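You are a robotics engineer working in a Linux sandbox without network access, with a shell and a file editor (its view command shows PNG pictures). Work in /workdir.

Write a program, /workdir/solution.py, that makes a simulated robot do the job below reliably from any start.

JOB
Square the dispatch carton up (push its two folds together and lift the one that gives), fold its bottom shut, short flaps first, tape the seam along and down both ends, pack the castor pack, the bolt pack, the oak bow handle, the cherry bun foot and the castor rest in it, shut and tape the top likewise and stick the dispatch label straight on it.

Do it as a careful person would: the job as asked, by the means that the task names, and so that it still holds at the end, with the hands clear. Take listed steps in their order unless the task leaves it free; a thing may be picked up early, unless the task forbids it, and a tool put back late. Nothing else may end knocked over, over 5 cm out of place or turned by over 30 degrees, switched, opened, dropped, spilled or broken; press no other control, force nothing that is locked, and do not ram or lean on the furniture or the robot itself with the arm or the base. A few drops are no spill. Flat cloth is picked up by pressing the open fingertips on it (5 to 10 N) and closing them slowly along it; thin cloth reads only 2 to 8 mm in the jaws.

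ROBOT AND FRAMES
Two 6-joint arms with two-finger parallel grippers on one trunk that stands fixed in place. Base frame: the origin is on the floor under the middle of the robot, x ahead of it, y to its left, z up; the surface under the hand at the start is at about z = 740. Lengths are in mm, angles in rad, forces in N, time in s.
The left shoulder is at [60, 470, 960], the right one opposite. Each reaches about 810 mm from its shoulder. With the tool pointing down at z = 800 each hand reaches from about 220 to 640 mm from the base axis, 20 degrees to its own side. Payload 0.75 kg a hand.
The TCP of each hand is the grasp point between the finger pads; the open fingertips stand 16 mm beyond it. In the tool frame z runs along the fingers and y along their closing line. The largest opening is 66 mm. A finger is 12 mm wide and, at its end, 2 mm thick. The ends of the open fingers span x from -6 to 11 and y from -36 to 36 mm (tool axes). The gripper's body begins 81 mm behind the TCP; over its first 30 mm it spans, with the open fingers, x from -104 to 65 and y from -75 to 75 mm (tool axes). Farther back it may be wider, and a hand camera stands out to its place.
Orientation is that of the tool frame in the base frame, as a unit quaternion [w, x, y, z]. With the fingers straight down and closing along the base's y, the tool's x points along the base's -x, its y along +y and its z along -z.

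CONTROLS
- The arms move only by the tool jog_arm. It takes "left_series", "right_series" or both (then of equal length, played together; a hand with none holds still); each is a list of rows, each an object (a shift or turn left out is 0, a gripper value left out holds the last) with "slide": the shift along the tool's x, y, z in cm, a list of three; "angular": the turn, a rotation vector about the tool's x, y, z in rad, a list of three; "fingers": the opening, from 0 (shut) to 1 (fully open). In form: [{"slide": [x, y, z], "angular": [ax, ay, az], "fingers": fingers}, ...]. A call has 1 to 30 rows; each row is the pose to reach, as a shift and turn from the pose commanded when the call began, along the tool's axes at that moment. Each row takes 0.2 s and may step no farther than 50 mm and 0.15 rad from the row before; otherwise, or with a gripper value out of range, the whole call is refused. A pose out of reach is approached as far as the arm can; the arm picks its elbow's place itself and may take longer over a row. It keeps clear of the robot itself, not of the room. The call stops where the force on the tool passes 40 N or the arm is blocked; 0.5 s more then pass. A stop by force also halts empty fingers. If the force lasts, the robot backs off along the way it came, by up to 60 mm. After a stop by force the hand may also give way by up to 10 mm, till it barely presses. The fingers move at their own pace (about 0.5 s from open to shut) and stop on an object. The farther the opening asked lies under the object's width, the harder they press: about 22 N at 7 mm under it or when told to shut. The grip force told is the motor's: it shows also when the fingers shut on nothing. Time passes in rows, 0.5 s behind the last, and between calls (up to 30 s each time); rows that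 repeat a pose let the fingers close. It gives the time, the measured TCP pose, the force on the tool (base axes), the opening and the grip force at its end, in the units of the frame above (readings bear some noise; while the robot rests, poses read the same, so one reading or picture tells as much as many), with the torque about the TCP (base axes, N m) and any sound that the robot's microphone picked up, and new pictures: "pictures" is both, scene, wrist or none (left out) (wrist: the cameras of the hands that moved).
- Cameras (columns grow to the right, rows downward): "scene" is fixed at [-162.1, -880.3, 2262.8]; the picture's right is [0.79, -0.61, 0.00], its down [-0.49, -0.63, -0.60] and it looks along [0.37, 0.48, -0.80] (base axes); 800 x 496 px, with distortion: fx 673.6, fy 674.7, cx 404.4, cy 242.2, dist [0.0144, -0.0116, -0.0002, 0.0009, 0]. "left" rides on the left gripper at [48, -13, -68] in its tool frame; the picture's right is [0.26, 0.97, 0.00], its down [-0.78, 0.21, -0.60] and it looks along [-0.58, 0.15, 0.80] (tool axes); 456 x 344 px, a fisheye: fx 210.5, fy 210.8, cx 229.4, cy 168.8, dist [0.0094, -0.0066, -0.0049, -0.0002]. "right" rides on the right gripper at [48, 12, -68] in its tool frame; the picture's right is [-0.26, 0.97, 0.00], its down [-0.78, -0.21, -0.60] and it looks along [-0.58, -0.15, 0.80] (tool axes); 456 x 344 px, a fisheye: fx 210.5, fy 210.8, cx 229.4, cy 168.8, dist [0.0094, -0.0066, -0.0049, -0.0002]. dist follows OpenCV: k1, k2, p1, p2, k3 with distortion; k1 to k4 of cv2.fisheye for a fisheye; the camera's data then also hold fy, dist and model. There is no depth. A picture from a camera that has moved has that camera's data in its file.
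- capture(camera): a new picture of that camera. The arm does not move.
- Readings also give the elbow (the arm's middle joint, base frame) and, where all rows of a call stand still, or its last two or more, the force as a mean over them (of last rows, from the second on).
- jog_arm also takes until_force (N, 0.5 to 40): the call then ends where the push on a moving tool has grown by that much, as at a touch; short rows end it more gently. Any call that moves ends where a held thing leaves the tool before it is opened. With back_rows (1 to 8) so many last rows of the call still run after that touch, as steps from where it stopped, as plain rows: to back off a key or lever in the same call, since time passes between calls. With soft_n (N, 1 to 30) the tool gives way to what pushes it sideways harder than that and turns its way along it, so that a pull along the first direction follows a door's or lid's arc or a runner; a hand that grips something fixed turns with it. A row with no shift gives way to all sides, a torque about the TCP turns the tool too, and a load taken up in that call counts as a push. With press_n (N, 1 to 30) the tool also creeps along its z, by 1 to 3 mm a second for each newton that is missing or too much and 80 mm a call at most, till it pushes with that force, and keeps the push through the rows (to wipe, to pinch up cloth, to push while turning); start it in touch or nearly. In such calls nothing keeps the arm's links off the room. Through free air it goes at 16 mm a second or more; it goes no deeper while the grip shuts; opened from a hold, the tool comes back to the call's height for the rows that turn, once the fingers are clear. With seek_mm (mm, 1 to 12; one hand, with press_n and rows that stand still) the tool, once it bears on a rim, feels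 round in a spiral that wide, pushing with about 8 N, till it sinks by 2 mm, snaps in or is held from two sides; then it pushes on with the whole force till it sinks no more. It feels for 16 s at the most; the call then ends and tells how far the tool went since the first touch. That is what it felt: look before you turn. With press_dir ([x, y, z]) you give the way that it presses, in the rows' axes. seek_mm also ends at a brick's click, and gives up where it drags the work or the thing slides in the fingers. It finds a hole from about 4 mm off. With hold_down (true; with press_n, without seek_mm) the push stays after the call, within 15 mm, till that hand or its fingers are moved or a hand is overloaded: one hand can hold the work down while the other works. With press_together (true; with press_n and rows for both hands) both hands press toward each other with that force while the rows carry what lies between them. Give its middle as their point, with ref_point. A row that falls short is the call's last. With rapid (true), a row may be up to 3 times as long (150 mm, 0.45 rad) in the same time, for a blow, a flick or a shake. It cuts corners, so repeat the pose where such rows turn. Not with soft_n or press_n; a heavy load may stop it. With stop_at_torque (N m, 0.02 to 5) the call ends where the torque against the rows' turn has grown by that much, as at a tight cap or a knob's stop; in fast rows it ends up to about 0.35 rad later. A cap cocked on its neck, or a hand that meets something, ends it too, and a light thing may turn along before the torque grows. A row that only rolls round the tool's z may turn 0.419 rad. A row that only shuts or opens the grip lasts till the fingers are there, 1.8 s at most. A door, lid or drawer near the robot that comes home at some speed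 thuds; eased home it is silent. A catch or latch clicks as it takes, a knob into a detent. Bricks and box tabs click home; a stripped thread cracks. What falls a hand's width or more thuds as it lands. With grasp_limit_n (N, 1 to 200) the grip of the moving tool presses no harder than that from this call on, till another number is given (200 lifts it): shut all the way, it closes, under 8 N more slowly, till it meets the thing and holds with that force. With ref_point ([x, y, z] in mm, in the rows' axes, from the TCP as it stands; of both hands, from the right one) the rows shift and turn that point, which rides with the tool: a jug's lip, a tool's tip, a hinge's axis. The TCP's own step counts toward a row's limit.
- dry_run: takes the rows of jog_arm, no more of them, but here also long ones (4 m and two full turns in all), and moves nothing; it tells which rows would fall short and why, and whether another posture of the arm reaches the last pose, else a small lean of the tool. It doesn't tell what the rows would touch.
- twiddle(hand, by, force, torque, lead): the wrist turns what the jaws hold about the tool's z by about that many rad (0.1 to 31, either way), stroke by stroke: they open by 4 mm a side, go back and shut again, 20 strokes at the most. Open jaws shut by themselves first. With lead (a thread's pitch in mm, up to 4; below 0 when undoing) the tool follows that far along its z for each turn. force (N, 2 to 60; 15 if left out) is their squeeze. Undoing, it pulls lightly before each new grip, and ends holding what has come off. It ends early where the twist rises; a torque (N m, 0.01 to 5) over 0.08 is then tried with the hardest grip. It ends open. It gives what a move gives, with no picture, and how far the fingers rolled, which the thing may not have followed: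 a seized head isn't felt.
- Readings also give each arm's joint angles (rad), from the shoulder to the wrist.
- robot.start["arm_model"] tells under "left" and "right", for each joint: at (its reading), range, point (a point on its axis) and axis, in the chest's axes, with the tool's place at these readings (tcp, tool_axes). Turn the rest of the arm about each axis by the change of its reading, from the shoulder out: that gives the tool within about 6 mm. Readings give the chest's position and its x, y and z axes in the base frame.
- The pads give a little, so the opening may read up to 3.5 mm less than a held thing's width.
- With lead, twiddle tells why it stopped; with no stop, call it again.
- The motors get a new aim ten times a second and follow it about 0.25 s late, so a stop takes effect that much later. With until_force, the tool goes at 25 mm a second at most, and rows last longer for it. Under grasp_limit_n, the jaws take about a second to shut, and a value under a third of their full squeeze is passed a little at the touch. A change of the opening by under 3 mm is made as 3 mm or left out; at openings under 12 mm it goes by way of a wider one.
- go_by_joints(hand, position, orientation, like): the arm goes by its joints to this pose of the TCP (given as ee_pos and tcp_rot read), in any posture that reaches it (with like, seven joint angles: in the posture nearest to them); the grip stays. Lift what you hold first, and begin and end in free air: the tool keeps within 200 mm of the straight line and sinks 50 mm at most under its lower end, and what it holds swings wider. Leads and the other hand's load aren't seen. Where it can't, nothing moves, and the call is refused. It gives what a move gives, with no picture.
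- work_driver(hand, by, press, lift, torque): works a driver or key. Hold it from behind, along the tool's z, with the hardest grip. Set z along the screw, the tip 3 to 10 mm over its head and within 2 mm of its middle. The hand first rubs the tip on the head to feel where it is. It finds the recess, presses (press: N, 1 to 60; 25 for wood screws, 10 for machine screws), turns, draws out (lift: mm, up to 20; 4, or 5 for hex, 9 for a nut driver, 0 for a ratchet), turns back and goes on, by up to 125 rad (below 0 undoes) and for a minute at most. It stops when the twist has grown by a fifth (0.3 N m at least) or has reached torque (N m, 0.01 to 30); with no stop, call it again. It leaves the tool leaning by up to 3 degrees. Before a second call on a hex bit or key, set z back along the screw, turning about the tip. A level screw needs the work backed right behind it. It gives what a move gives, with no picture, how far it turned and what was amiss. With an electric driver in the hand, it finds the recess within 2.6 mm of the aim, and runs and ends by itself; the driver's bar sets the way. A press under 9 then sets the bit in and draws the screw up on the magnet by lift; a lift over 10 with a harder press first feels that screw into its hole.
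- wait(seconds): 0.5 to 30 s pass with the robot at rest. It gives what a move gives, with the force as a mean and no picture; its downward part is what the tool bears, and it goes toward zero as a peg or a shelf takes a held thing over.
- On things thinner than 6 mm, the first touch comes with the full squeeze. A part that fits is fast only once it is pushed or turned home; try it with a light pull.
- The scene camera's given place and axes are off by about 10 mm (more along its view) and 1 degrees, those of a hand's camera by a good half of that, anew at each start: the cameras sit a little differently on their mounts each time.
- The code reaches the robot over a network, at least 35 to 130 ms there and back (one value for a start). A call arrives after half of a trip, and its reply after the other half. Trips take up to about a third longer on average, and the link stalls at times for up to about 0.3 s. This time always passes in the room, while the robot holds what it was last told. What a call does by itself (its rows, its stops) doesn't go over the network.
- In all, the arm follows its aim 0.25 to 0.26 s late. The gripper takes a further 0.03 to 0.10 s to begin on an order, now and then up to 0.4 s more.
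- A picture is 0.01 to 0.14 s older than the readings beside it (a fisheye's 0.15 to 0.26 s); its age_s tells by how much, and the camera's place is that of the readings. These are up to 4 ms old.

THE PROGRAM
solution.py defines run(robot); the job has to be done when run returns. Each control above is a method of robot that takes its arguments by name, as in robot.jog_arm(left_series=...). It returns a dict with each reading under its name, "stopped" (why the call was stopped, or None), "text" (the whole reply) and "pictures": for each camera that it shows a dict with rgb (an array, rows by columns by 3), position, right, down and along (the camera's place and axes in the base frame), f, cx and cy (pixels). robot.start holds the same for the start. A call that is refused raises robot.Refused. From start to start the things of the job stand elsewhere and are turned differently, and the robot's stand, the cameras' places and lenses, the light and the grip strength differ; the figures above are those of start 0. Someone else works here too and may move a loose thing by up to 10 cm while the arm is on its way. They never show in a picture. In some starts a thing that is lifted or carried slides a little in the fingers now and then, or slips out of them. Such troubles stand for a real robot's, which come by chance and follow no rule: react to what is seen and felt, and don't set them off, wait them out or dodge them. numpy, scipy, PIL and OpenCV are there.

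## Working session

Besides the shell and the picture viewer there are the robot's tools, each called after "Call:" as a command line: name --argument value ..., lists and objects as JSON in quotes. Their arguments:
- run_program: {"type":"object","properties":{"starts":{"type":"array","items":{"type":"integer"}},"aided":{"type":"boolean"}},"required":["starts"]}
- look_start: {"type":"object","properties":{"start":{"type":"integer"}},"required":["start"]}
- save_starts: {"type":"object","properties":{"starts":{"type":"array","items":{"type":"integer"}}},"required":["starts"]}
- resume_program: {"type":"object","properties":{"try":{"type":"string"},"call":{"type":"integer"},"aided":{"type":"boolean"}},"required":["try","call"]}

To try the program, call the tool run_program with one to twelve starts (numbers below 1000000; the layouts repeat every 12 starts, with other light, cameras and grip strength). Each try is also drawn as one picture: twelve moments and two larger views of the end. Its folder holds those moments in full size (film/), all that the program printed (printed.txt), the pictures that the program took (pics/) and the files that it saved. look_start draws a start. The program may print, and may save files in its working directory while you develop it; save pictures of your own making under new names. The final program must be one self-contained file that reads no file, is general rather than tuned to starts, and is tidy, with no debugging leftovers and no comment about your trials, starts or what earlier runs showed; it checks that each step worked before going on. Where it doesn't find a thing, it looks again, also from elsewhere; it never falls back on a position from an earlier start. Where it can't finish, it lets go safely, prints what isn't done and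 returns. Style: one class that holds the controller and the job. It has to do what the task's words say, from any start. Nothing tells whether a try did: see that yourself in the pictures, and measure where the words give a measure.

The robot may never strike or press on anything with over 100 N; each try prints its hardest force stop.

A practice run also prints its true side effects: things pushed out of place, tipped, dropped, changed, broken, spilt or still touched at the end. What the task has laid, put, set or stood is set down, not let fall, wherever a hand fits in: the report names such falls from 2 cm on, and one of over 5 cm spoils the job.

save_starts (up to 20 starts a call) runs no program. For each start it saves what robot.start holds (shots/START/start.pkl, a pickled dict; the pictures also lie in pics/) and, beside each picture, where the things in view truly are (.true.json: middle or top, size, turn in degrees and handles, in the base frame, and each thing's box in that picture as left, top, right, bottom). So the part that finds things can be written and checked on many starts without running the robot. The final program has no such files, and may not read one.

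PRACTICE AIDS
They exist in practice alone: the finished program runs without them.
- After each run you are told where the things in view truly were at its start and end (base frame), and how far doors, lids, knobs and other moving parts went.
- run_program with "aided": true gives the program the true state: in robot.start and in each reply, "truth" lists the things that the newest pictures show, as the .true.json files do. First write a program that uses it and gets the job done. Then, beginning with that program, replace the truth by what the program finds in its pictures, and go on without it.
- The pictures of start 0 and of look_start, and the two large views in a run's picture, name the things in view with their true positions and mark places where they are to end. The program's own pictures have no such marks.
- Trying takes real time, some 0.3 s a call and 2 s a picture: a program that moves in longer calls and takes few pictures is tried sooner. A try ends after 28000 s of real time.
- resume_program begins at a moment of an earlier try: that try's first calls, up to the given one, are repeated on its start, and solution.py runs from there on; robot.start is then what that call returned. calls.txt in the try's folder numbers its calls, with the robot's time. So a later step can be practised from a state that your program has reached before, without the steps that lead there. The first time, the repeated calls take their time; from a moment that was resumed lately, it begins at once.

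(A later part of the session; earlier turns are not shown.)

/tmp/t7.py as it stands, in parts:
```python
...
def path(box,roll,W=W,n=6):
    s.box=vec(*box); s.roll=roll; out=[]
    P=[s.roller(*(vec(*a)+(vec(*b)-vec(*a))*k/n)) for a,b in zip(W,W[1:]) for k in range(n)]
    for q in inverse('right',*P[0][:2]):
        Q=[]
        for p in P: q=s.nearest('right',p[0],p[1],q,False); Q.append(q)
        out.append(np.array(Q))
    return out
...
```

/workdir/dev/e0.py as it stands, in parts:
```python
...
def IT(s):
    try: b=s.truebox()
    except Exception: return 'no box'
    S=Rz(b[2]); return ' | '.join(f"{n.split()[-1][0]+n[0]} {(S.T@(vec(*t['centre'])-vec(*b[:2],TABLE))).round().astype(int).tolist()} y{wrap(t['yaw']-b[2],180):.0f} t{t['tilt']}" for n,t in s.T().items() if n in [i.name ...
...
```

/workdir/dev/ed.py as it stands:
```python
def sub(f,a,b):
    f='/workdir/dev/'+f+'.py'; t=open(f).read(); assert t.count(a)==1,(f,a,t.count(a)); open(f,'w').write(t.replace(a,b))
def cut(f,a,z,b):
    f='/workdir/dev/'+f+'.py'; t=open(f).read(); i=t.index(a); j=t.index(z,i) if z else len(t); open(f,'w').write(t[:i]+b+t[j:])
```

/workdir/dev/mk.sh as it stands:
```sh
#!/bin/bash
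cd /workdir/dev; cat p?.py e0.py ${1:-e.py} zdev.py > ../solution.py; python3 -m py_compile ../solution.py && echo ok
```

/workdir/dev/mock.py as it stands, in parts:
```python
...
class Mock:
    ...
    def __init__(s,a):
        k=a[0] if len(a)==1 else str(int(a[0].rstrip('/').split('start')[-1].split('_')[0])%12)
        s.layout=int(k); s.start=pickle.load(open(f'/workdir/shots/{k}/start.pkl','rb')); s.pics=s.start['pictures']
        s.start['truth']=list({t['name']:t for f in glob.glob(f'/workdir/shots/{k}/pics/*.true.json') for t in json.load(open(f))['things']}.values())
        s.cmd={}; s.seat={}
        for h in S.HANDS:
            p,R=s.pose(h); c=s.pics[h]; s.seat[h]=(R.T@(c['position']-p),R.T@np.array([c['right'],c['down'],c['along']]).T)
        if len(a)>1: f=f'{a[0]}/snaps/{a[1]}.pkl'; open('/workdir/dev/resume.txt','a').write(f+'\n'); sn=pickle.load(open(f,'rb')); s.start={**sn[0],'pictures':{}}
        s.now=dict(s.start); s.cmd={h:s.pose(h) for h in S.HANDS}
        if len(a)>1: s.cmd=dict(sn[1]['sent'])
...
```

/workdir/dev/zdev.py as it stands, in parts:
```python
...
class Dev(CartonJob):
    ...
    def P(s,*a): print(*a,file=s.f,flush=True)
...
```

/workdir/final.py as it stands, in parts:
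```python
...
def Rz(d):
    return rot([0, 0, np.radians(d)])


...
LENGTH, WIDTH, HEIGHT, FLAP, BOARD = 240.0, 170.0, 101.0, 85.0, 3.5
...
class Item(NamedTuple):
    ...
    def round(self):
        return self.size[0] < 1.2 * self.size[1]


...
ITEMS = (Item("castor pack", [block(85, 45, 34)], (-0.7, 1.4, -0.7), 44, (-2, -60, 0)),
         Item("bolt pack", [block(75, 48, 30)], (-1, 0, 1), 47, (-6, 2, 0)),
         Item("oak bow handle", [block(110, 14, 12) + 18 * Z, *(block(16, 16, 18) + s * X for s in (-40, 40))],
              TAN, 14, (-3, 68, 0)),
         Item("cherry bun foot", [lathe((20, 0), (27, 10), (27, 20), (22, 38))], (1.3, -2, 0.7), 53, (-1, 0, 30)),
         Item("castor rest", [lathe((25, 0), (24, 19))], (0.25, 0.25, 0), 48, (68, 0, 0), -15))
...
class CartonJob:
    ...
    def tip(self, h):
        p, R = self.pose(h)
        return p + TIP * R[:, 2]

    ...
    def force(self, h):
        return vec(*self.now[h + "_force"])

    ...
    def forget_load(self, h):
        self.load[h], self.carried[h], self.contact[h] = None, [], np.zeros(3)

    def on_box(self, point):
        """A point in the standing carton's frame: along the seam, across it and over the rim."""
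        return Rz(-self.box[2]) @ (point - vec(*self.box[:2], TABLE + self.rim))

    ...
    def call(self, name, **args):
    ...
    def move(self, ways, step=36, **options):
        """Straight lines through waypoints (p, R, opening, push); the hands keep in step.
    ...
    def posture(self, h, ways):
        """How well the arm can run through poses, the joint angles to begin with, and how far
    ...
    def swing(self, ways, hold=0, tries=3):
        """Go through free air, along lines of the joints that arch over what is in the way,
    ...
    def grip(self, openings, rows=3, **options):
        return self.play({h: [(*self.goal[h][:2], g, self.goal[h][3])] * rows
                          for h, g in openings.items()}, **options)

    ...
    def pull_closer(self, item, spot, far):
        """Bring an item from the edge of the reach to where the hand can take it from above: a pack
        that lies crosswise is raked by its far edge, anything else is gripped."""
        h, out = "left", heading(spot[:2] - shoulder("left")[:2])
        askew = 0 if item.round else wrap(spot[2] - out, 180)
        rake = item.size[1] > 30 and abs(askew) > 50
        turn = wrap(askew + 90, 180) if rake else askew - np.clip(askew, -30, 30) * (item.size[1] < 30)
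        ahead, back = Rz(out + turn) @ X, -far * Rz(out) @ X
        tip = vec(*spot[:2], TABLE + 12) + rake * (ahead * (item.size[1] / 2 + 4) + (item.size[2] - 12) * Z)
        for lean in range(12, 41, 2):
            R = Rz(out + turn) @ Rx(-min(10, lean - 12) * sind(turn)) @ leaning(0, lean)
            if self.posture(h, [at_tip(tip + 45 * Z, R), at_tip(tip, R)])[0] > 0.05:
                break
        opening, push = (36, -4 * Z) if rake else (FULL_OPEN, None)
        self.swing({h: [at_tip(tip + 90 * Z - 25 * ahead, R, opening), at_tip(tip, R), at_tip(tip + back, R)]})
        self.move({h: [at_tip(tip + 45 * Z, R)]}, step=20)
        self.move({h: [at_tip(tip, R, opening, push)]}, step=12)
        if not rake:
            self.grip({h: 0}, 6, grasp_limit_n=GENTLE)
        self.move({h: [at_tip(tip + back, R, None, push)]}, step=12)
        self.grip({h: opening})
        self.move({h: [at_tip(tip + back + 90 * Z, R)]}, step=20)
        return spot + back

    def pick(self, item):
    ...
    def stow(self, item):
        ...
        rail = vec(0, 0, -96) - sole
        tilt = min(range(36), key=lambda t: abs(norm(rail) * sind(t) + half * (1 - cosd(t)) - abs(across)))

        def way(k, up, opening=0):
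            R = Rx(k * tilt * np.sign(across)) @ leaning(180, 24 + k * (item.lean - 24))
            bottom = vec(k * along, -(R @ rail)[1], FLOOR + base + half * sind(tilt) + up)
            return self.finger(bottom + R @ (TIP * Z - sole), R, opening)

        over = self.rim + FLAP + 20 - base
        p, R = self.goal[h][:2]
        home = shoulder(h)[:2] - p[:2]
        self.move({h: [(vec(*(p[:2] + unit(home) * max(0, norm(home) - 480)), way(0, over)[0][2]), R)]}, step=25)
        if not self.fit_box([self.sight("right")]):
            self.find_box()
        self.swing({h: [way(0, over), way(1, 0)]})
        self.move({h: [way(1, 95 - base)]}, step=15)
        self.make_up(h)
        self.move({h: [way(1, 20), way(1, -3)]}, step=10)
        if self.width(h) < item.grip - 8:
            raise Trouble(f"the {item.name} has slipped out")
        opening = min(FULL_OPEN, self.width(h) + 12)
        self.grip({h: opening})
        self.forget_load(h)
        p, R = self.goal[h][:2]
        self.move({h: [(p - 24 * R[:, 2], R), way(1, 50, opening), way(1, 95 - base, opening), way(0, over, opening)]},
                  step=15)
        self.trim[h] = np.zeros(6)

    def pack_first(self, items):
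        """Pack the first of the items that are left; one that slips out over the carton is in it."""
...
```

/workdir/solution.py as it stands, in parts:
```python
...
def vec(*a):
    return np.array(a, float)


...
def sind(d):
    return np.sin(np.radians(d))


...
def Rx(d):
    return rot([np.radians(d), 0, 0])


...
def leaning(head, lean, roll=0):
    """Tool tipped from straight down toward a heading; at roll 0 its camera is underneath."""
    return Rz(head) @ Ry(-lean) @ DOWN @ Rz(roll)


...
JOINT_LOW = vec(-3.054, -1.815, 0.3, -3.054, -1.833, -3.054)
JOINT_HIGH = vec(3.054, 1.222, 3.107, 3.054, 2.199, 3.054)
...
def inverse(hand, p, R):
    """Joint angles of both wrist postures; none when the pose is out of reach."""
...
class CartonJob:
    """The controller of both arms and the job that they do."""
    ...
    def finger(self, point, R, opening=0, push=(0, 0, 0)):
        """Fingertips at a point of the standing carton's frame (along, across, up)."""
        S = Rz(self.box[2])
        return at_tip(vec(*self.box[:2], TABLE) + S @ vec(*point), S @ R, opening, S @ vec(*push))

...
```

Call:
run_program --starts '[40,41,42,43,44,45,46,47]' --aided true

```text
start 40: the program ran to its end; ended at 759 s after 380 calls; force stops 0; side effects: none; picture: runs/088_start40/film.png
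truly, at the start (base frame, mm): dispatch carton middle [408.0, 36.0, 742.0], turned -96.0 degrees; castor pack middle [517.0, 269.0, 757.0], turned 110.0 degrees; dispatch carton inside top [363.0, 40.0, 828.0], turned -96.0 degrees; bolt pack middle [626.0, 336.0, 755.0], turned -111.0 degrees; oak bow handle middle [408.0, 375.0, 755.0], turned 41.0 degrees; cherry bun foot middle [358.0, 230.0, 759.0], turned 155.0 degrees; castor rest middle [265.0, 303.0, 749.0], turned -136.0 degrees; dispatch label middle [411.0, -520.0, 815.0], turned -85.0 degrees; dispatch carton back wall middle [390.0, -133.0, 752.0], turned to 178.0 degrees (shut 90.0, open 0.0); dispatch carton back bottom flap middle [297.0, -123.0, 752.0], turned to 0.0 degrees (shut 90.0, open 0.0); dispatch carton right wall middle [386.0, -168.0, 745.0], turned to 2.0 degrees (shut 90.0, open 0.0); dispatch carton front bottom flap middle [314.0, 46.0, 742.0], turned to 0.0 degrees (shut 90.0, open 0.0); dispatch carton left bottom flap middle [322.0, 80.0, 749.0], turned to 0.0 degrees (shut 90.0, open 0.0); dispatch carton left wall middle [411.0, 71.0, 749.0], turned to 2.0 degrees (shut 90.0, open 0.0); dispatch carton back top flap middle [483.0, -143.0, 752.0], turned to 0.0 degrees (shut 90.0, open 0.0); dispatch carton front top flap middle [501.0, 26.0, 742.0], turned to 0.0 degrees (shut 90.0, open 0.0)
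truly, at the end (base frame, mm): dispatch carton middle [480.0, -17.0, 792.0], turned -43.0 degrees; dispatch label middle [387.0, -108.0, 845.0], turned 46.0 degrees; dispatch carton back top flap middle [391.0, -112.0, 843.0], turned to 90.2 degrees (shut 90.0, open 0.0); dispatch carton left top flap middle [363.0, -27.0, 839.0], turned to 90.0 degrees (shut 90.0, open 0.0); dispatch carton front top flap middle [451.0, -49.0, 843.0], turned to 90.2 degrees (shut 90.0, open 0.0); dispatch carton right top flap middle [478.0, -134.0, 839.0], turned to 90.0 degrees (shut 90.0, open 0.0); dispatch carton back wall middle [361.0, -144.0, 792.0], turned to 90.0 degrees (shut 90.0, open 0.0); dispatch carton left wall middle [332.0, 3.0, 792.0], turned to 90.0 degrees (shut 90.0, open 0.0); dispatch carton right wall middle [510.0, -164.0, 792.0], turned to 90.0 degrees (shut 90.0, open 0.0); red tape gun middle [420.0, -351.0, 769.0], turned -3.0 degrees; label feeder middle [438.0, -517.0, 777.0], turned -85.0 degrees; leaflet middle [736.0, -101.0, 873.0], turned -90.0 degrees
truly, parts that move: dispatch carton back wall turns from 90 (shut) to 0 (open) degrees: 178 at the start, 45.1 to 178 on the way, 90 at the end; dispatch carton back bottom flap turns from 90 (shut) to 0 (open) degrees: 0 at the start, -1.5 to 90.3 on the way, 90 at the end; dispatch carton right wall turns from 90 (shut) to 0 (open) degrees: 2 at the start, 2 to 134.9 on the way, 90 at the end; dispatch carton front bottom flap turns from 90 (shut) to 0 (open) degrees: 0 at the start, -1.4 to 90.3 on the way, 90 at the end; dispatch carton left bottom flap turns from 90 (shut) to 0 (open) degrees: 0 at the start, 0 to 147.5 on the way, 89.8 at the end; dispatch carton left wall turns from 90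 (shut) to 0 (open) degrees: 2 at the start, 2 to 134.9 on the way, 90 at the end; dispatch carton back top flap turns from 90 (shut) to 0 (open) degrees: 0 at the start, -1.6 to 90.3 on the way, 90.2 at the end; dispatch carton front top flap turns from 90 (shut) to 0 (open) degrees: 0 at the start, 0 to 90.3 on the way, 90.2 at the end
The carton is packed, taped and labelled.

start 41: the program ran to its end; ended at 799 s after 401 calls; force stops 0; side effects: none; picture: runs/088_start41/film.png
truly, at the start (base frame, mm): dispatch carton middle [445.0, 53.0, 742.0], turned -93.0 degrees; castor pack middle [416.0, 231.0, 757.0], turned 28.0 degrees; dispatch carton inside top [401.0, 54.0, 828.0], turned -93.0 degrees; bolt pack middle [571.0, 262.0, 755.0], turned 15.0 degrees; oak bow handle middle [515.0, 415.0, 755.0], turned -36.0 degrees; cherry bun foot middle [646.0, 376.0, 759.0], turned -87.0 degrees; castor rest middle [375.0, 312.0, 749.0], turned -89.0 degrees; dispatch label middle [629.0, -521.0, 815.0], turned -92.0 degrees; dispatch carton back bottom flap middle [344.0, -113.0, 752.0], turned to 0.0 degrees (shut 90.0, open 0.0); dispatch carton front bottom flap middle [352.0, 57.0, 742.0], turned to 0.0 degrees (shut 90.0, open 0.0); dispatch carton left bottom flap middle [357.0, 92.0, 749.0], turned to 0.0 degrees (shut 90.0, open 0.0); dispatch carton back wall middle [438.0, -117.0, 752.0], turned to 178.0 degrees (shut 90.0, open 0.0); dispatch carton left wall middle [447.0, 88.0, 749.0], turned to 2.0 degrees (shut 90.0, open 0.0); dispatch carton back top flap middle [532.0, -121.0, 752.0], turned to 0.0 degrees (shut 90.0, open 0.0); dispatch carton front top flap middle [539.0, 48.0, 742.0], turned to 0.0 degrees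 (shut 90.0, open 0.0); dispatch carton left top flap middle [537.0, 84.0, 749.0], turned to 0.0 degrees (shut 90.0, open 0.0)
truly, at the end (base frame, mm): dispatch carton middle [486.0, -9.0, 792.0], turned -44.0 degrees; dispatch label middle [395.0, -104.0, 845.0], turned 46.0 degrees; dispatch carton back top flap middle [398.0, -105.0, 843.0], turned to 90.2 degrees (shut 90.0, open 0.0); dispatch carton left top flap middle [371.0, -17.0, 839.0], turned to 89.9 degrees (shut 90.0, open 0.0); dispatch carton front top flap middle [456.0, -40.0, 843.0], turned to 90.1 degrees (shut 90.0, open 0.0); dispatch carton right top flap middle [483.0, -128.0, 839.0], turned to 89.9 degrees (shut 90.0, open 0.0); dispatch carton back wall middle [368.0, -136.0, 792.0], turned to 91.3 degrees (shut 90.0, open 0.0); dispatch carton left wall middle [339.0, 13.0, 792.0], turned to 88.7 degrees (shut 90.0, open 0.0); dispatch carton right wall middle [514.0, -157.0, 792.0], turned to 88.7 degrees (shut 90.0, open 0.0); red tape gun middle [532.0, -315.0, 769.0], turned 3.0 degrees; leaflet middle [801.0, 67.0, 873.0], turned -98.0 degrees
truly, parts that move: dispatch carton back bottom flap turns from 90 (shut) to 0 (open) degrees: 0 at the start, -1.5 to 90.3 on the way, 90 at the end; dispatch carton front bottom flap turns from 90 (shut) to 0 (open) degrees: 0 at the start, -1.4 to 90.3 on the way, 90 at the end; dispatch carton left bottom flap turns from 90 (shut) to 0 (open) degrees: 0 at the start, 0 to 148 on the way, 89.7 at the end; dispatch carton back wall turns from 90 (shut) to 0 (open) degrees: 178 at the start, 45 to 178 on the way, 91.3 at the end; dispatch carton left wall turns from 90 (shut) to 0 (open) degrees: 2 at the start, 2 to 135 on the way,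 88.7 at the end; dispatch carton back top flap turns from 90 (shut) to 0 (open) degrees: 0 at the start, -1 to 90.3 on the way, 90.2 at the end; dispatch carton front top flap turns from 90 (shut) to 0 (open) degrees: 0 at the start, -1.4 to 90.3 on the way, 90.1 at the end; dispatch carton left top flap turns from 90 (shut) to 0 (open) degrees: 0 at the start, 0 to 147.1 on the way, 89.9 at the end
The carton is packed, taped and labelled.

start 42: the program ran to its end; ended at 708 s after 370 calls; force stops 0; side effects: oak bow handle was let fall 3 cm into its place; picture: runs/088_start42/film.png
truly, at the start (base frame, mm): dispatch carton middle [490.0, 40.0, 742.0], turned -90.0 degrees; castor pack middle [709.0, 243.0, 757.0], turned -111.0 degrees; dispatch carton inside top [445.0, 40.0, 828.0], turned -90.0 degrees; bolt pack middle [554.0, 308.0, 755.0], turned 55.0 degrees; oak bow handle middle [440.0, 267.0, 755.0], turned -149.0 degrees; cherry bun foot middle [407.0, 397.0, 759.0], turned -148.0 degrees; castor rest middle [327.0, 278.0, 749.0], turned -41.0 degrees; dispatch label middle [575.0, -490.0, 815.0], turned -90.0 degrees; dispatch carton back bottom flap middle [396.0, -130.0, 752.0], turned to 0.0 degrees (shut 90.0, open 0.0); dispatch carton front bottom flap middle [396.0, 40.0, 742.0], turned to 0.0 degrees (shut 90.0, open 0.0); dispatch carton back wall middle [490.0, -130.0, 752.0], turned to 178.0 degrees (shut 90.0, open 0.0); dispatch carton left bottom flap middle [400.0, 75.0, 749.0], turned to 0.0 degrees (shut 90.0, open 0.0); dispatch carton left wall middle [490.0, 75.0, 749.0], turned to 2.0 degrees (shut 90.0, open 0.0); dispatch carton back top flap middle [584.0, -130.0, 752.0], turned to 0.0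 degrees (shut 90.0, open 0.0); dispatch carton front top flap middle [584.0, 40.0, 742.0], turned to 0.0 degrees (shut 90.0, open 0.0); dispatch carton left top flap middle [580.0, 75.0, 749.0], turned to 0.0 degrees (shut 90.0, open 0.0)
truly, at the end (base frame, mm): dispatch carton middle [491.0, -16.0, 792.0], turned -93.0 degrees; castor pack middle [464.0, -16.0, 764.0], turned 84.0 degrees; dispatch carton inside top [404.0, -11.0, 748.0], turned -93.0 degrees; bolt pack middle [394.0, -19.0, 761.0], turned 86.0 degrees; oak bow handle middle [347.0, -17.0, 762.0], turned -94.0 degrees; cherry bun foot middle [407.0, 397.0, 759.0], turned -148.0 degrees; castor rest middle [327.0, 278.0, 749.0], turned -41.0 degrees; dispatch label middle [575.0, -490.0, 815.0], turned -90.0 degrees; dispatch carton right top flap middle [399.0, -136.0, 882.0], turned to -0.0 degrees (shut 90.0, open 0.0); dispatch carton left top flap middle [410.0, 107.0, 882.0], turned to -0.0 degrees (shut 90.0, open 0.0); dispatch carton back top flap middle [318.0, -13.0, 886.0], turned to 1.2 degrees (shut 90.0, open 0.0); dispatch carton front top flap middle [490.0, -16.0, 886.0], turned to 1.0 degrees (shut 90.0, open 0.0); dispatch carton right wall middle [398.0, -136.0, 792.0], turned to 87.9 degrees (shut 90.0, open 0.0); dispatch carton left wall middle [410.0, 107.0, 792.0], turned to 87.9 degrees (shut 90.0, open 0.0); dispatch carton back wall middle [317.0, -13.0, 792.0], turned to 92.1 degrees (shut 90.0, open 0.0); dispatch carton right bottom flap middle [399.0, -93.0, 746.0], turned to 89.9 degrees (shut 90.0, open 0.0)
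truly, parts that move: dispatch carton back bottom flap turns from 90 (shut) to 0 (open) degrees: 0 at the start, 0 to 90.3 on the way, 90.1 at the end; dispatch carton front bottom flap turns from 90 (shut) to 0 (open) degrees: 0 at the start, -0.2 to 90.3 on the way, 90.2 at the end; dispatch carton back wall turns from 90 (shut) to 0 (open) degrees: 178 at the start, 45 to 178 on the way, 92.1 at the end; dispatch carton left bottom flap turns from 90 (shut) to 0 (open) degrees: 0 at the start, 0 to 147.2 on the way, 89.9 at the end; dispatch carton left wall turns from 90 (shut) to 0 (open) degrees: 2 at the start, 2 to 135 on the way, 87.9 at the end; dispatch carton back top flap turns from 90 (shut) to 0 (open) degrees: 0 at the start, 0 to 8.2 on the way, 1.2 at the end; dispatch carton front top flap turns from 90 (shut) to 0 (open) degrees: 0 at the start, 0 to 2.2 on the way, 1 at the end; dispatch carton left top flap turns from 90 (shut) to 0 (open) degrees: 0 at the start, 0 to 0 on the way, -0 at the end
Not done: stopped because the oak bow handle could not be packed; still to do: pack it, fold its top shut, tape the top, label it.

start 43: the program ran to its end; ended at 770 s after 388 calls; force stops 0; side effects: none; picture: runs/088_start43/film.png
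truly, at the start (base frame, mm): dispatch carton middle [386.0, 65.0, 742.0], turned -89.0 degrees; castor pack middle [464.0, 357.0, 757.0], turned 163.0 degrees; dispatch carton inside top [342.0, 64.0, 828.0], turned -89.0 degrees; bolt pack middle [363.0, 249.0, 755.0], turned 115.0 degrees; oak bow handle middle [298.0, 413.0, 755.0], turned -171.0 degrees; cherry bun foot middle [489.0, 244.0, 759.0], turned -170.0 degrees; castor rest middle [571.0, 243.0, 749.0], turned 67.0 degrees; dispatch label middle [606.0, -394.0, 815.0], turned -95.0 degrees; dispatch carton back wall middle [389.0, -105.0, 752.0], turned to 178.0 degrees (shut 90.0, open 0.0); dispatch carton back bottom flap middle [295.0, -107.0, 752.0], turned to 0.0 degrees (shut 90.0, open 0.0); dispatch carton right wall middle [389.0, -141.0, 745.0], turned to 2.0 degrees (shut 90.0, open 0.0); dispatch carton front bottom flap middle [292.0, 63.0, 742.0], turned to 0.0 degrees (shut 90.0, open 0.0); dispatch carton back top flap middle [482.0, -104.0, 752.0], turned to 0.0 degrees (shut 90.0, open 0.0); dispatch carton left wall middle [386.0, 100.0, 749.0], turned to 2.0 degrees (shut 90.0, open 0.0); dispatch carton left bottom flap middle [296.0, 98.0, 749.0], turned to 0.0 degrees (shut 90.0, open 0.0); dispatch carton right top flap middle [479.0, -139.0, 745.0], turned to -0.0 degrees (shut 90.0, open 0.0)
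truly, at the end (base frame, mm): dispatch label middle [392.0, -107.0, 845.0], turned 46.0 degrees; dispatch carton back top flap middle [394.0, -106.0, 843.0], turned to 90.2 degrees (shut 90.0, open 0.0); dispatch carton left top flap middle [368.0, -17.0, 839.0], turned to 89.9 degrees (shut 90.0, open 0.0); dispatch carton front top flap middle [452.0, -41.0, 843.0], turned to 90.1 degrees (shut 90.0, open 0.0); dispatch carton right top flap middle [479.0, -129.0, 839.0], turned to 89.9 degrees (shut 90.0, open 0.0); dispatch carton back wall middle [364.0, -137.0, 792.0], turned to 91.4 degrees (shut 90.0, open 0.0); dispatch carton left wall middle [336.0, 12.0, 792.0], turned to 88.6 degrees (shut 90.0, open 0.0); dispatch carton right wall middle [510.0, -159.0, 792.0], turned to 88.6 degrees (shut 90.0, open 0.0); red tape gun middle [395.0, -314.0, 769.0], turned -9.0 degrees; label feeder middle [632.0, -397.0, 777.0], turned -95.0 degrees; leaflet middle [766.0, -95.0, 873.0], turned -89.0 degrees
truly, parts that move: dispatch carton back wall turns from 90 (shut) to 0 (open) degrees: 178 at the start, 45 to 178 on the way, 91.4 at the end; dispatch carton back bottom flap turns from 90 (shut) to 0 (open) degrees: 0 at the start, -1.5 to 90.3 on the way, 90 at the end; dispatch carton right wall turns from 90 (shut) to 0 (open) degrees: 2 at the start, 2 to 135 on the way, 88.6 at the end; dispatch carton front bottom flap turns from 90 (shut) to 0 (open) degrees: 0 at the start, -1.4 to 90.3 on the way, 90 at the end; dispatch carton back top flap turns from 90 (shut) to 0 (open) degrees: 0 at the start, -1.2 to 90.3 on the way, 90.2 at the end; dispatch carton left wall turns from 90 (shut) to 0 (open) degrees: 2 at the start, 2 to 135 on the way, 88.6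 at the end; dispatch carton left bottom flap turns from 90 (shut) to 0 (open) degrees: 0 at the start, 0 to 148.5 on the way, 89.7 at the end; dispatch carton right top flap turns from 90 (shut) to 0 (open) degrees: -0 at the start, -0 to 147.8 on the way, 89.9 at the end
The carton is packed, taped and labelled.

start 44: the program ran to its end; ended at 583 s after 302 calls; force stops 0; side effects: none; picture: runs/088_start44/film.png
truly, at the start (base frame, mm): dispatch carton middle [440.0, 41.0, 742.0], turned -77.0 degrees; castor pack middle [655.0, 288.0, 757.0], turned 87.0 degrees; dispatch carton inside top [396.0, 31.0, 828.0], turned -77.0 degrees; bolt pack middle [538.0, 231.0, 755.0], turned -165.0 degrees; oak bow handle middle [416.0, 266.0, 755.0], turned 16.0 degrees; cherry bun foot middle [507.0, 446.0, 759.0], turned 22.0 degrees; castor rest middle [401.0, 347.0, 749.0], turned -48.0 degrees; dispatch label middle [547.0, -513.0, 815.0], turned -88.0 degrees; dispatch carton left bottom flap middle [344.0, 55.0, 749.0], turned to 0.0 degrees (shut 90.0, open 0.0); dispatch carton left wall middle [432.0, 75.0, 749.0], turned to 2.0 degrees (shut 90.0, open 0.0); dispatch carton front bottom flap middle [348.0, 20.0, 742.0], turned to 0.0 degrees (shut 90.0, open 0.0); dispatch carton left top flap middle [520.0, 96.0, 749.0], turned to 0.0 degrees (shut 90.0, open 0.0); dispatch carton back bottom flap middle [387.0, -146.0, 752.0], turned to 0.0 degrees (shut 90.0, open 0.0); dispatch carton front top flap middle [531.0, 62.0, 742.0], turned to 0.0 degrees (shut 90.0, open 0.0); dispatch carton right bottom flap middle [398.0, -179.0, 745.0], turned to -0.0 degrees (shut 90.0, open 0.0); dispatch carton back wall middle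 [478.0, -124.0, 752.0], turned to 178.0 degrees (shut 90.0, open 0.0)
truly, at the end (base frame, mm): dispatch carton middle [482.0, -12.0, 792.0], turned -91.0 degrees; castor pack middle [451.0, -12.0, 764.0], turned 89.0 degrees; dispatch carton inside top [396.0, -10.0, 748.0], turned -91.0 degrees; bolt pack middle [388.0, -17.0, 761.0], turned 89.0 degrees; oak bow handle middle [397.0, 339.0, 756.0], turned 180.0 degrees; cherry bun foot middle [507.0, 446.0, 759.0], turned 22.0 degrees; castor rest middle [405.0, 364.0, 749.0], turned -48.0 degrees; dispatch label middle [547.0, -513.0, 815.0], turned -88.0 degrees; dispatch carton right top flap middle [393.0, -133.0, 882.0], turned to -0.1 degrees (shut 90.0, open 0.0); dispatch carton back top flap middle [309.0, -11.0, 886.0], turned to 0.6 degrees (shut 90.0, open 0.0); dispatch carton front top flap middle [482.0, -12.0, 886.0], turned to 0.5 degrees (shut 90.0, open 0.0); dispatch carton left top flap middle [399.0, 111.0, 882.0], turned to -0.0 degrees (shut 90.0, open 0.0); dispatch carton right wall middle [392.0, -133.0, 792.0], turned to 88.8 degrees (shut 90.0, open 0.0); dispatch carton back wall middle [309.0, -11.0, 792.0], turned to 91.2 degrees (shut 90.0, open 0.0); dispatch carton right bottom flap middle [393.0, -90.0, 746.0], turned to 89.9 degrees (shut 90.0, open 0.0); dispatch carton left wall middle [399.0, 111.0, 792.0], turned to 88.8 degrees (shut 90.0, open 0.0)
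truly, parts that move: dispatch carton left bottom flap turns from 90 (shut) to 0 (open) degrees: 0 at the start, 0 to 147.6 on the way, 89.9 at the end; dispatch carton left wall turns from 90 (shut) to 0 (open) degrees: 2 at the start, 2 to 135 on the way, 88.8 at the end; dispatch carton front bottom flap turns from 90 (shut) to 0 (open) degrees: 0 at the start, -0.1 to 90.3 on the way, 90.1 at the end; dispatch carton left top flap turns from 90 (shut) to 0 (open) degrees: 0 at the start, 0 to 0 on the way, -0 at the end; dispatch carton back bottom flap turns from 90 (shut) to 0 (open) degrees: 0 at the start, 0 to 90.3 on the way, 90.1 at the end; dispatch carton front top flap turns from 90 (shut) to 0 (open) degrees: 0 at the start, 0 to 5.4 on the way, 0.5 at the end; dispatch carton right bottom flap turns from 90 (shut) to 0 (open) degrees: -0 at the start, -1.1 to 147.4 on the way, 89.9 at the end; dispatch carton back wall turns from 90 (shut) to 0 (open) degrees: 178 at the start, 45 to 178 on the way, 91.2 at the end
Not done: stopped because the oak bow handle could not be packed; still to do: pack it, fold its top shut, tape the top, label it.

start 45: the program ran to its end; ended at 796 s after 417 calls; force stops 0; side effects: none; picture: runs/088_start45/film.png
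truly, at the start (base frame, mm): dispatch carton middle [488.0, 70.0, 742.0], turned -92.0 degrees; castor pack middle [703.0, 250.0, 757.0], turned 24.0 degrees; dispatch carton inside top [444.0, 72.0, 828.0], turned -92.0 degrees; bolt pack middle [426.0, 306.0, 755.0], turned 176.0 degrees; oak bow handle middle [503.0, 432.0, 755.0], turned -30.0 degrees; cherry bun foot middle [686.0, 160.0, 759.0], turned 110.0 degrees; castor rest middle [582.0, 293.0, 749.0], turned 8.0 degrees; dispatch label middle [738.0, -459.0, 815.0], turned -74.0 degrees; dispatch carton back bottom flap middle [389.0, -96.0, 752.0], turned to 0.0 degrees (shut 90.0, open 0.0); dispatch carton back wall middle [483.0, -99.0, 752.0], turned to 178.0 degrees (shut 90.0, open 0.0); dispatch carton front bottom flap middle [395.0, 73.0, 742.0], turned to 0.0 degrees (shut 90.0, open 0.0); dispatch carton left bottom flap middle [400.0, 108.0, 749.0], turned to 0.0 degrees (shut 90.0, open 0.0); dispatch carton left wall middle [489.0, 106.0, 749.0], turned to 2.0 degrees (shut 90.0, open 0.0); dispatch carton back top flap middle [577.0, -102.0, 752.0], turned to 0.0 degrees (shut 90.0, open 0.0); dispatch carton front top flap middle [582.0, 68.0, 742.0], turned to 0.0 degrees (shut 90.0, open 0.0); dispatch carton left top flap middle [579.0, 103.0, 749.0], turned to 0.0 degrees (shut 90.0, open 0.0)
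truly, at the end (base frame, mm): dispatch carton middle [489.0, -4.0, 792.0], turned -44.0 degrees; dispatch label middle [401.0, -99.0, 845.0], turned 46.0 degrees; dispatch carton back top flap middle [400.0, -99.0, 843.0], turned to 90.2 degrees (shut 90.0, open 0.0); dispatch carton left top flap middle [373.0, -12.0, 839.0], turned to 89.9 degrees (shut 90.0, open 0.0); dispatch carton front top flap middle [459.0, -35.0, 843.0], turned to 90.2 degrees (shut 90.0, open 0.0); dispatch carton right top flap middle [486.0, -122.0, 839.0], turned to 89.9 degrees (shut 90.0, open 0.0); dispatch carton back wall middle [370.0, -130.0, 792.0], turned to 90.7 degrees (shut 90.0, open 0.0); dispatch carton left wall middle [342.0, 18.0, 792.0], turned to 89.3 degrees (shut 90.0, open 0.0); dispatch carton right wall middle [517.0, -152.0, 792.0], turned to 89.3 degrees (shut 90.0, open 0.0); red tape gun middle [661.0, -290.0, 769.0], turned -2.0 degrees
truly, parts that move: dispatch carton back bottom flap turns from 90 (shut) to 0 (open) degrees: 0 at the start, -0.1 to 90.3 on the way, 90 at the end; dispatch carton back wall turns from 90 (shut) to 0 (open) degrees: 178 at the start, 45 to 178 on the way, 90.7 at the end; dispatch carton front bottom flap turns from 90 (shut) to 0 (open) degrees: 0 at the start, 0 to 90.3 on the way, 90 at the end; dispatch carton left bottom flap turns from 90 (shut) to 0 (open) degrees: 0 at the start, 0 to 147.9 on the way, 89.7 at the end; dispatch carton left wall turns from 90 (shut) to 0 (open) degrees: 2 at the start, 2 to 135 on the way, 89.3 at the end; dispatch carton back top flap turns from 90 (shut) to 0 (open) degrees: 0 at the start, -1.7 to 90.3 on the way, 90.2 at the end; dispatch carton front top flap turns from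 90 (shut) to 0 (open) degrees: 0 at the start, -1 to 90.3 on the way, 90.2 at the end; dispatch carton left top flap turns from 90 (shut) to 0 (open) degrees: 0 at the start, 0 to 147 on the way, 89.9 at the end
The carton is packed, taped and labelled.

start 46: the program ran to its end; ended at 766 s after 410 calls; force stops 0; side effects: none; picture: runs/088_start46/film.png
truly, at the start (base frame, mm): dispatch carton middle [440.0, 40.0, 742.0], turned -90.0 degrees; castor pack middle [640.0, 226.0, 757.0], turned 125.0 degrees; dispatch carton inside top [395.0, 40.0, 828.0], turned -90.0 degrees; bolt pack middle [482.0, 369.0, 755.0], turned -172.0 degrees; oak bow handle middle [429.0, 223.0, 755.0], turned -171.0 degrees; cherry bun foot middle [325.0, 225.0, 759.0], turned -90.0 degrees; castor rest middle [356.0, 353.0, 749.0], turned -173.0 degrees; dispatch label middle [525.0, -490.0, 815.0], turned -90.0 degrees; dispatch carton back bottom flap middle [346.0, -130.0, 752.0], turned to 0.0 degrees (shut 90.0, open 0.0); dispatch carton right bottom flap middle [350.0, -165.0, 745.0], turned to -0.0 degrees (shut 90.0, open 0.0); dispatch carton back wall middle [440.0, -130.0, 752.0], turned to 178.0 degrees (shut 90.0, open 0.0); dispatch carton right wall middle [440.0, -165.0, 745.0], turned to 2.0 degrees (shut 90.0, open 0.0); dispatch carton front bottom flap middle [346.0, 40.0, 742.0], turned to 0.0 degrees (shut 90.0, open 0.0); dispatch carton left bottom flap middle [350.0, 75.0, 749.0], turned to 0.0 degrees (shut 90.0, open 0.0); dispatch carton left wall middle [440.0, 75.0, 749.0], turned to 2.0 degrees (shut 90.0, open 0.0); dispatch carton back top flap middle [534.0, -130.0, 752.0], turned to 0.0 degrees (shut 90.0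, open 0.0)
truly, at the end (base frame, mm): dispatch label middle [387.0, -93.0, 845.0], turned 45.0 degrees; dispatch carton back top flap middle [386.0, -91.0, 843.0], turned to 90.1 degrees (shut 90.0, open 0.0); dispatch carton left top flap middle [362.0, -7.0, 839.0], turned to 89.9 degrees (shut 90.0, open 0.0); dispatch carton front top flap middle [452.0, -33.0, 843.0], turned to 90.1 degrees (shut 90.0, open 0.0); dispatch carton right top flap middle [476.0, -116.0, 839.0], turned to 89.9 degrees (shut 90.0, open 0.0); dispatch carton back wall middle [356.0, -121.0, 792.0], turned to 88.2 degrees (shut 90.0, open 0.0); dispatch carton left wall middle [332.0, 24.0, 792.0], turned to 91.8 degrees (shut 90.0, open 0.0); dispatch carton right wall middle [505.0, -148.0, 792.0], turned to 91.8 degrees (shut 90.0, open 0.0); red tape gun middle [450.0, -352.0, 769.0], turned -5.0 degrees; label feeder middle [551.0, -490.0, 777.0], turned -90.0 degrees; leaflet middle [799.0, -50.0, 873.0], turned -90.0 degrees
truly, parts that move: dispatch carton back bottom flap turns from 90 (shut) to 0 (open) degrees: 0 at the start, -1.5 to 90.3 on the way, 90 at the end; dispatch carton right bottom flap turns from 90 (shut) to 0 (open) degrees: -0 at the start, -0 to 147.6 on the way, 89.7 at the end; dispatch carton back wall turns from 90 (shut) to 0 (open) degrees: 178 at the start, 45 to 178 on the way, 88.2 at the end; dispatch carton right wall turns from 90 (shut) to 0 (open) degrees: 2 at the start, 2 to 135 on the way, 91.8 at the end; dispatch carton front bottom flap turns from 90 (shut) to 0 (open) degrees: 0 at the start, -1.5 to 90.3 on the way, 90 at the end; dispatch carton left bottom flap turns from 90 (shut) to 0 (open) degrees: 0 at the start, 0 to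 147.5 on the way, 89.7 at the end; dispatch carton left wall turns from 90 (shut) to 0 (open) degrees: 2 at the start, 2 to 135 on the way, 91.8 at the end; dispatch carton back top flap turns from 90 (shut) to 0 (open) degrees: 0 at the start, -1 to 90.3 on the way, 90.1 at the end
The carton is packed, taped and labelled.

start 47: the program ran to its end; ended at 735 s after 387 calls; force stops 0; side effects: none; picture: runs/088_start47/film.png
truly, at the start (base frame, mm): dispatch carton middle [474.0, 9.0, 742.0], turned -102.0 degrees; castor pack middle [684.0, 342.0, 757.0], turned -152.0 degrees; dispatch carton inside top [430.0, 19.0, 828.0], turned -102.0 degrees; bolt pack middle [466.0, 283.0, 755.0], turned -44.0 degrees; oak bow handle middle [673.0, 146.0, 755.0], turned -48.0 degrees; cherry bun foot middle [538.0, 418.0, 759.0], turned 165.0 degrees; castor rest middle [366.0, 281.0, 749.0], turned -48.0 degrees; dispatch label middle [444.0, -547.0, 815.0], turned -63.0 degrees; dispatch carton back bottom flap middle [347.0, -138.0, 752.0], turned to 0.0 degrees (shut 90.0, open 0.0); dispatch carton right bottom flap middle [344.0, -173.0, 745.0], turned to -0.0 degrees (shut 90.0, open 0.0); dispatch carton back wall middle [439.0, -157.0, 752.0], turned to 178.0 degrees (shut 90.0, open 0.0); dispatch carton right wall middle [432.0, -191.0, 745.0], turned to 2.0 degrees (shut 90.0, open 0.0); dispatch carton front bottom flap middle [382.0, 29.0, 742.0], turned to 0.0 degrees (shut 90.0, open 0.0); dispatch carton left bottom flap middle [393.0, 62.0, 749.0], turned to 0.0 degrees (shut 90.0, open 0.0); dispatch carton back top flap middle [531.0, -176.0, 752.0], turned to 0.0 degrees (shut 90.0, open 0.0); dispatch carton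 left wall middle [481.0, 44.0, 749.0], turned to 2.0 degrees (shut 90.0, open 0.0)
truly, at the end (base frame, mm): dispatch label middle [396.0, -121.0, 845.0], turned 46.0 degrees; dispatch carton left top flap middle [367.0, -32.0, 839.0], turned to 90.0 degrees (shut 90.0, open 0.0); dispatch carton back top flap middle [394.0, -119.0, 843.0], turned to 90.2 degrees (shut 90.0, open 0.0); dispatch carton front top flap middle [453.0, -55.0, 843.0], turned to 90.2 degrees (shut 90.0, open 0.0); dispatch carton right top flap middle [480.0, -142.0, 839.0], turned to 90.0 degrees (shut 90.0, open 0.0); dispatch carton back wall middle [364.0, -150.0, 792.0], turned to 90.4 degrees (shut 90.0, open 0.0); dispatch carton left wall middle [336.0, -3.0, 792.0], turned to 89.6 degrees (shut 90.0, open 0.0); dispatch carton right wall middle [511.0, -171.0, 792.0], turned to 89.6 degrees (shut 90.0, open 0.0); red tape gun middle [556.0, -330.0, 769.0], turned -8.0 degrees; label feeder middle [467.0, -536.0, 777.0], turned -63.0 degrees
truly, parts that move: dispatch carton back bottom flap turns from 90 (shut) to 0 (open) degrees: 0 at the start, -0.6 to 90.3 on the way, 90 at the end; dispatch carton right bottom flap turns from 90 (shut) to 0 (open) degrees: -0 at the start, -0 to 147.4 on the way, 89.7 at the end; dispatch carton back wall turns from 90 (shut) to 0 (open) degrees: 178 at the start, 45 to 178 on the way, 90.4 at the end; dispatch carton right wall turns from 90 (shut) to 0 (open) degrees: 2 at the start, 2 to 135 on the way, 89.6 at the end; dispatch carton front bottom flap turns from 90 (shut) to 0 (open) degrees: 0 at the start, -0.8 to 90.3 on the way, 90 at the end; dispatch carton left bottom flap turns from 90 (shut) to 0 (open) degrees: 0 at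 the start, 0 to 147.4 on the way, 89.7 at the end; dispatch carton back top flap turns from 90 (shut) to 0 (open) degrees: 0 at the start, -1.1 to 90.3 on the way, 90.2 at the end; dispatch carton left wall turns from 90 (shut) to 0 (open) degrees: 2 at the start, 2 to 135 on the way, 89.6 at the end
The carton is packed, taped and labelled.
```

```bash
cd /workdir && for k in 42 44; do echo == $k; sed -n '/bolt pack pc/,$p' runs/088_start$k/log.txt | cut -c1-190 | head -32; done; dev/sum runs/088_start4[013567] | grep -vE "^ fit|^real" | cut -c1-200
```

```text
== 42
291 bolt pack pc [2, -60, 24] y-3 t0 | pb [-5, 10, 21] y-1 t3
   item 293 oak bow  [429.5 265.7  32.4] q0.87 err [-10.5  -1.3] 1.4
   grip 13.3 9.4 [-1.2 -0.2 -2.2]
   fit 298 [400.2 -14.2  88.6  -2.7] q0.85 err [-3.8  0.3  1.6]
  !! the left arm cannot turn far enough at [349. -15. 771.]
   fit 305 [400.5 -13.6  88.7  -2.7] q0.80 err [-3.5  0.9  1.7]
   fit 307 [400.4 -13.3  89.2  -2.7] q0.80 err [-3.6  1.2  2.2]
   down [ 9.4 -6.  29.4]
  !! the left arm cannot turn far enough at [362. -10. 790.]
   fit 317 [399.2 -13.6  89.1  -1.5] q0.88 err [-4.8  0.9  2.1] [-0.9  0.1 -0.7] [ 1.1 -0.1 -0.2]
pull oak bow handle False 40 -7.000655659022186 165
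  !! the left hand cannot reach [ 793. -160.  854.]
   fit 327 [399.6 -13.8  89.1  -1.5] q0.89 err [-4.4  0.7  2.1] [-1.   0.1 -0.7] [ 1.2  0.1 -0.2]
pull oak bow handle False 40 -7.515757306795763 165
  !! the left hand cannot reach [ 793. -161.  854.]
   fit 337 [398.3 -12.8  90.6  -1.5] q0.56 err [-5.7  1.7  3.6] [-4.2  7.3 -2.2] [ 2.1 -0.7 -1.6]
pull oak bow handle False 40 -5.107210601048479 165
  !! the left hand cannot reach [ 792. -157.  854.]
   fit 349 [399.3 -13.4  89.1  -1.5] q0.91 err [-4.7  1.1  2.1] [-0.7 -0.2 -0.7] [0.4 0.3 0.2]
pull oak bow handle False 40 30.428136899426875 165
  !! the left hand cannot reach [803.  15. 854.]
   fit 363 [399.3 -13.8  89.2  -1.4] q0.89 err [-4.7  0.7  2.2] [-1.4 -0.4 -0.9] [ 1.   0.9 -0.1]
Traceback run:1844 g:1990 pack:1662 pack_first:1656 Trouble('the oak bow handle could not be packed')
real 1124 s, sim 708 s
== 44
234 bolt pack pc [0, -56, 24] y0 t0 | pb [-6, 7, 21] y0 t3
   item 236 oak bow  [419.5 260.4  16.2] q0.82 err [ 3.5 -5.6] 0.2
   grip 13.9 7.2 [-3.2  1.5 -2.6]
   fit 241 [401.8 -15.5  89.1  -1.5] q0.87 err [ 6.3 -4.   0.1]
  !! the left arm cannot turn far enough at [351. -16. 771.]
   fit 248 [401.9 -15.7  88.8  -1.5] q0.85 err [ 6.4 -4.2 -0.2]
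   fit 250 [401.9 -15.7  89.   -1.5] q0.80 err [ 6.4 -4.2  0. ]
  !! the left arm cannot turn far enough at [351. -17. 778.]
   fit 257 [402.1 -15.5  89.1  -1.5] q0.82 err [ 6.6 -4.   0.1]
   fit 259 [402.3 -15.7  88.9  -1.5] q0.79 err [ 6.8 -4.2 -0.1]
  !! the left arm cannot turn far enough at [351. -16. 778.]
   fit 266 [402.3 -15.3  88.9  -1.5] q0.90 err [ 6.8 -3.8 -0.1]
   fit 268 [402.  -15.5  89.1  -1.5] q0.88 err [ 6.5 -4.   0.1]
  !! the left arm cannot turn far enough at [351. -16. 771.]
   fit 275 [401.9 -15.4  88.9  -1.5] q0.88 err [ 6.4 -3.9 -0.1]
   fit 277 [402.1 -15.5  89.   -1.5] q0.92 err [ 6.6 -4.  -0. ]
  !! the left arm cannot turn far enough at [351. -16. 778.]
   fit 284 [401.9 -15.7  89.   -1.5] q0.87 err [ 6.4 -4.2  0. ]
   fit 286 [401.7 -16.   88.9  -1.5] q0.82 err [ 6.2 -4.5 -0.1]
  !! the left arm cannot turn far enough at [350. -17. 778.]
   fit 293 [402.  -15.5  89.   -1.6] q0.84 err [ 6.5 -4.   0. ]
Traceback run:1844 g:1990 pack:1662 pack_first:1656 Trouble('the oak bow handle could not be packed')
real 956 s, sim 583 s
== runs/088_start40: The carton is packed, taped and labelled.
248 castor rest pc [1, -56, 24] y-2 t0 | pb [-14, 3, 21] y1 t3 | ho [-7, 60, 22] y-1 t0 | fc [-1, -1, 54] y-84 t3 | rc [65, -1, 17] y85 t0
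== runs/088_start41: The carton is packed, taped and labelled.
261 castor rest pc [-2, -62, 24] y-1 t0 | pb [-7, -1, 21] y-1 t3 | ho [3, 41, 15] y1 t90 | fc [1, -1, 54] y-67 t3 | rc [69, -1, 17] y-9 t0
== runs/088_start43: The carton is packed, taped and labelled.
249 castor rest pc [1, -62, 24] y-1 t0 | pb [-4, 0, 20] y-2 t3 | ho [3, 66, 22] y-2 t0 | fc [-4, -2, 55] y-82 t3 | rc [66, -1, 17] y27 t0
== runs/088_start45: The carton is packed, taped and labelled.
 !! the castor rest was not gripped properly
279 castor rest pc [0, -62, 24] y1 t0 | pb [-7, 3, 21] y-3 t3 | ho [2, 64, 22] y0 t0 | fc [2, -2, 54] y-50 t3 | rc [70, -1, 17] y37 t0
== runs/088_start46: The carton is packed, taped and labelled.
 >> 212 stopped in row 4 (left hand): the held thing left the tool; the commanded pose is now the measured one
 !! a move ended early: stopped in row 4 (left hand): the held thing left the tool; the commanded pose is now the measured one
270 castor rest pc [-2, -62, 24] y-0 t0 | pb [-10, -1, 21] y-1 t3 | ho [4, 41, 15] y1 t90 | fc [-1, -1, 54] y31 t3 | rc [63, -2, 17] y27 t0
== runs/088_start47: The carton is packed, taped and labelled.
 MOVED 46 carton [452.0, -80.0, 742.0] [447.0, -95.0, 742.0]
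256 castor rest pc [1, -61, 24] y-2 t0 | pb [-7, 5, 21] y-2 t3 | ho [1, 68, 22] y-1 t0 | fc [0, 0, 54] y7 t3 | rc [64, 0, 17] y-7 t0
```

```bash
cd /workdir && cat > /tmp/t.py <<'E'
import sys; sys.path.insert(0,'/workdir')
from solution import *
s=CartonJob.__new__(CartonJob); s.roll=0
for box in (vec(390,-10,90),vec(405,-20,88),vec(405,-20,94)):
  s.box=box
  for sg in (1,-1):
    for lean in (0,12,24):
        o=[]
        for tilt in (20,27,31,35):
            R=Rx(tilt*sg)@leaning(180,lean); w=s.finger((0,sg*120*sind(tilt),18),R)
            qs=inverse('left',*w[:2]); q=max(qs,key=joint_margin); m=np.minimum(q-JOINT_LOW,JOINT_HIGH-q)
            o.append('%d: j%d %.0f'%(tilt,m.argmin(),np.degrees(m.min())))
        print(box,sg,lean,o)
E
python3 /tmp/t.py; grep -h "^cal" runs/088_start4[24]/log.txt
```

```text
cal [482.4  43.3   1.3] [-1.5 -0.4 -0.1  3.1  3.6  0.9] [ 0.6 -0.8  1.   0.9 -2.1 -4.4]
cal [444.3  37.3  13.2] [-0.9 -0.1 -0.2  3.6 -1.4  1.8] [-0.4 -0.2  0.3  0.5 -1.8  3.2]Traceback (most recent call last):
  File "/tmp/t.py", line 11, in <module>
    qs=inverse('left',*w[:2]); q=max(qs,key=joint_margin); m=np.minimum(q-JOINT_LOW,JOINT_HIGH-q)
                                 ~~~^^^^^^^^^^^^^^^^^^^^^
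ValueError: max() iterable argument is empty
```

```bash
cd /workdir && sed -i "s/qs=inverse('left',\*w\[:2\]); q=max/qs=inverse('left',*w[:2])\n            if not qs: o.append('far'); continue\n            q=max/" /tmp/t.py && python3 /tmp/t.py
```

```text
[390. -10.  90.] 1 0 ['20: j1 -2', 'far', 'far', 'far']
[390. -10.  90.] 1 12 ['20: j1 12', '27: j1 9', '31: j1 7', '35: j1 5']
[390. -10.  90.] 1 24 ['20: j1 18', '27: j1 16', '31: j1 14', '35: j1 13']
[390. -10.  90.] -1 0 ['20: j1 12', '27: j1 13', '31: j1 13', '35: j1 12']
[390. -10.  90.] -1 12 ['20: j1 20', '27: j1 20', '31: j1 20', '35: j1 19']
[390. -10.  90.] -1 24 ['20: j1 24', '27: j1 24', '31: j1 23', '35: j1 23']
[405. -20.  88.] 1 0 ['far', 'far', 'far', 'far']
[405. -20.  88.] 1 12 ['20: j1 6', '27: j1 2', '31: j1 -0', '35: j1 -3']
[405. -20.  88.] 1 24 ['20: j1 14', '27: j1 12', '31: j1 10', '35: j1 8']
[405. -20.  88.] -1 0 ['20: j1 8', '27: j1 9', '31: j1 9', '35: j1 9']
[405. -20.  88.] -1 12 ['20: j1 17', '27: j1 17', '31: j1 17', '35: j1 16']
[405. -20.  88.] -1 24 ['20: j1 21', '27: j1 21', '31: j1 20', '35: j1 20']
[405. -20.  94.] 1 0 ['far', 'far', 'far', 'far']
[405. -20.  94.] 1 12 ['20: j1 8', '27: j1 5', '31: j1 3', '35: j1 0']
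[405. -20.  94.] 1 24 ['20: j1 16', '27: j1 14', '31: j1 12', '35: j1 11']
[405. -20.  94.] -1 0 ['20: j1 7', '27: j1 8', '31: j1 8', '35: j1 7']
[405. -20.  94.] -1 12 ['20: j1 17', '27: j1 17', '31: j1 16', '35: j1 16']
[405. -20.  94.] -1 24 ['20: j1 22', '27: j1 21', '31: j1 21', '35: j1 20']
```

```bash
cd /workdir && python3 - <<'E'
import sys; sys.path.insert(0,'/workdir/dev')
from ed import *
sub('p0','TAN, 14, (-3, 68, 0))','TAN, 14, (-3, 64, 0), 18)')
sub('p6','''        def way(k, up, opening=0):
            R = Rx(k * tilt * np.sign(across)) @ leaning(180, 24 + k * (item.lean - 24))
''','''        def way(k, up, opening=0):
            R = Rx(k * tilt * np.sign(across)) @ leaning(180, 24 + k * (lean - 24))
''')
sub('p6','''        over = self.rim + FLAP + 20 - base
''','''        over, lean = self.rim + FLAP + 20 - base, item.lean
''')
sub('p6','''        self.swing({h: [way(0, over), way(1, 0)]})
''','''        while lean < item.lean + 10 and self.posture(h, [way(1, 95 - base), way(1, -3)])[2] < 0.04:
            lean += 2
        self.swing({h: [way(0, over), way(1, 0)]})
''')
sub('p6','''        self.grip({h: opening})
        self.forget_load(h)
        p, R = self.goal[h][:2]
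''','''        self.P('   set', ITS(self))
        self.grip({h: opening})
        self.P('   open', ITS(self))
        self.forget_load(h)
        p, R = self.goal[h][:2]
        for d in (12, 24, 36): self.move({h: [(p - d * R[:, 2], R)]}, step=15); self.P('   back', d, ITS(self))
''')
sub('p6','[(p - 24 * R[:, 2], R), way','[way')
open('/workdir/dev/e0.py','a').write('''def ITS(s):
    if s.mock: return ''
    s.call('capture',camera='scene'); a=IT(s)
    if 'ho' not in a: s.call('capture',camera='left'); a=IT(s)
    return a+' tip %s'%(s.on_box(s.tip('left'))+s.rim*Z).round()+' F%s'%(Rz(-s.box[2])@s.force('left')).round()
''')
E
cat > dev/e_x.py <<'E'
def exp(s):
    s.pack_first(ITEMS[2:])
E
grep "bolt pack pc" runs/088_start4[0347]/log.txt | cut -c1-60; sh dev/mk.sh e_x.py;  python3 dev/mock.py runs/088_start44 234 | tail -2
```

```text
runs/088_start40/log.txt:212 bolt pack pc [1, -56, 24] y-2 t
runs/088_start43/log.txt:213 bolt pack pc [1, -62, 24] y0 t0
runs/088_start44/log.txt:234 bolt pack pc [0, -56, 24] y0 t0
runs/088_start47/log.txt:213 bolt pack pc [1, -62, 24] y-2 t
ok
real 0 s, sim 505 s
```

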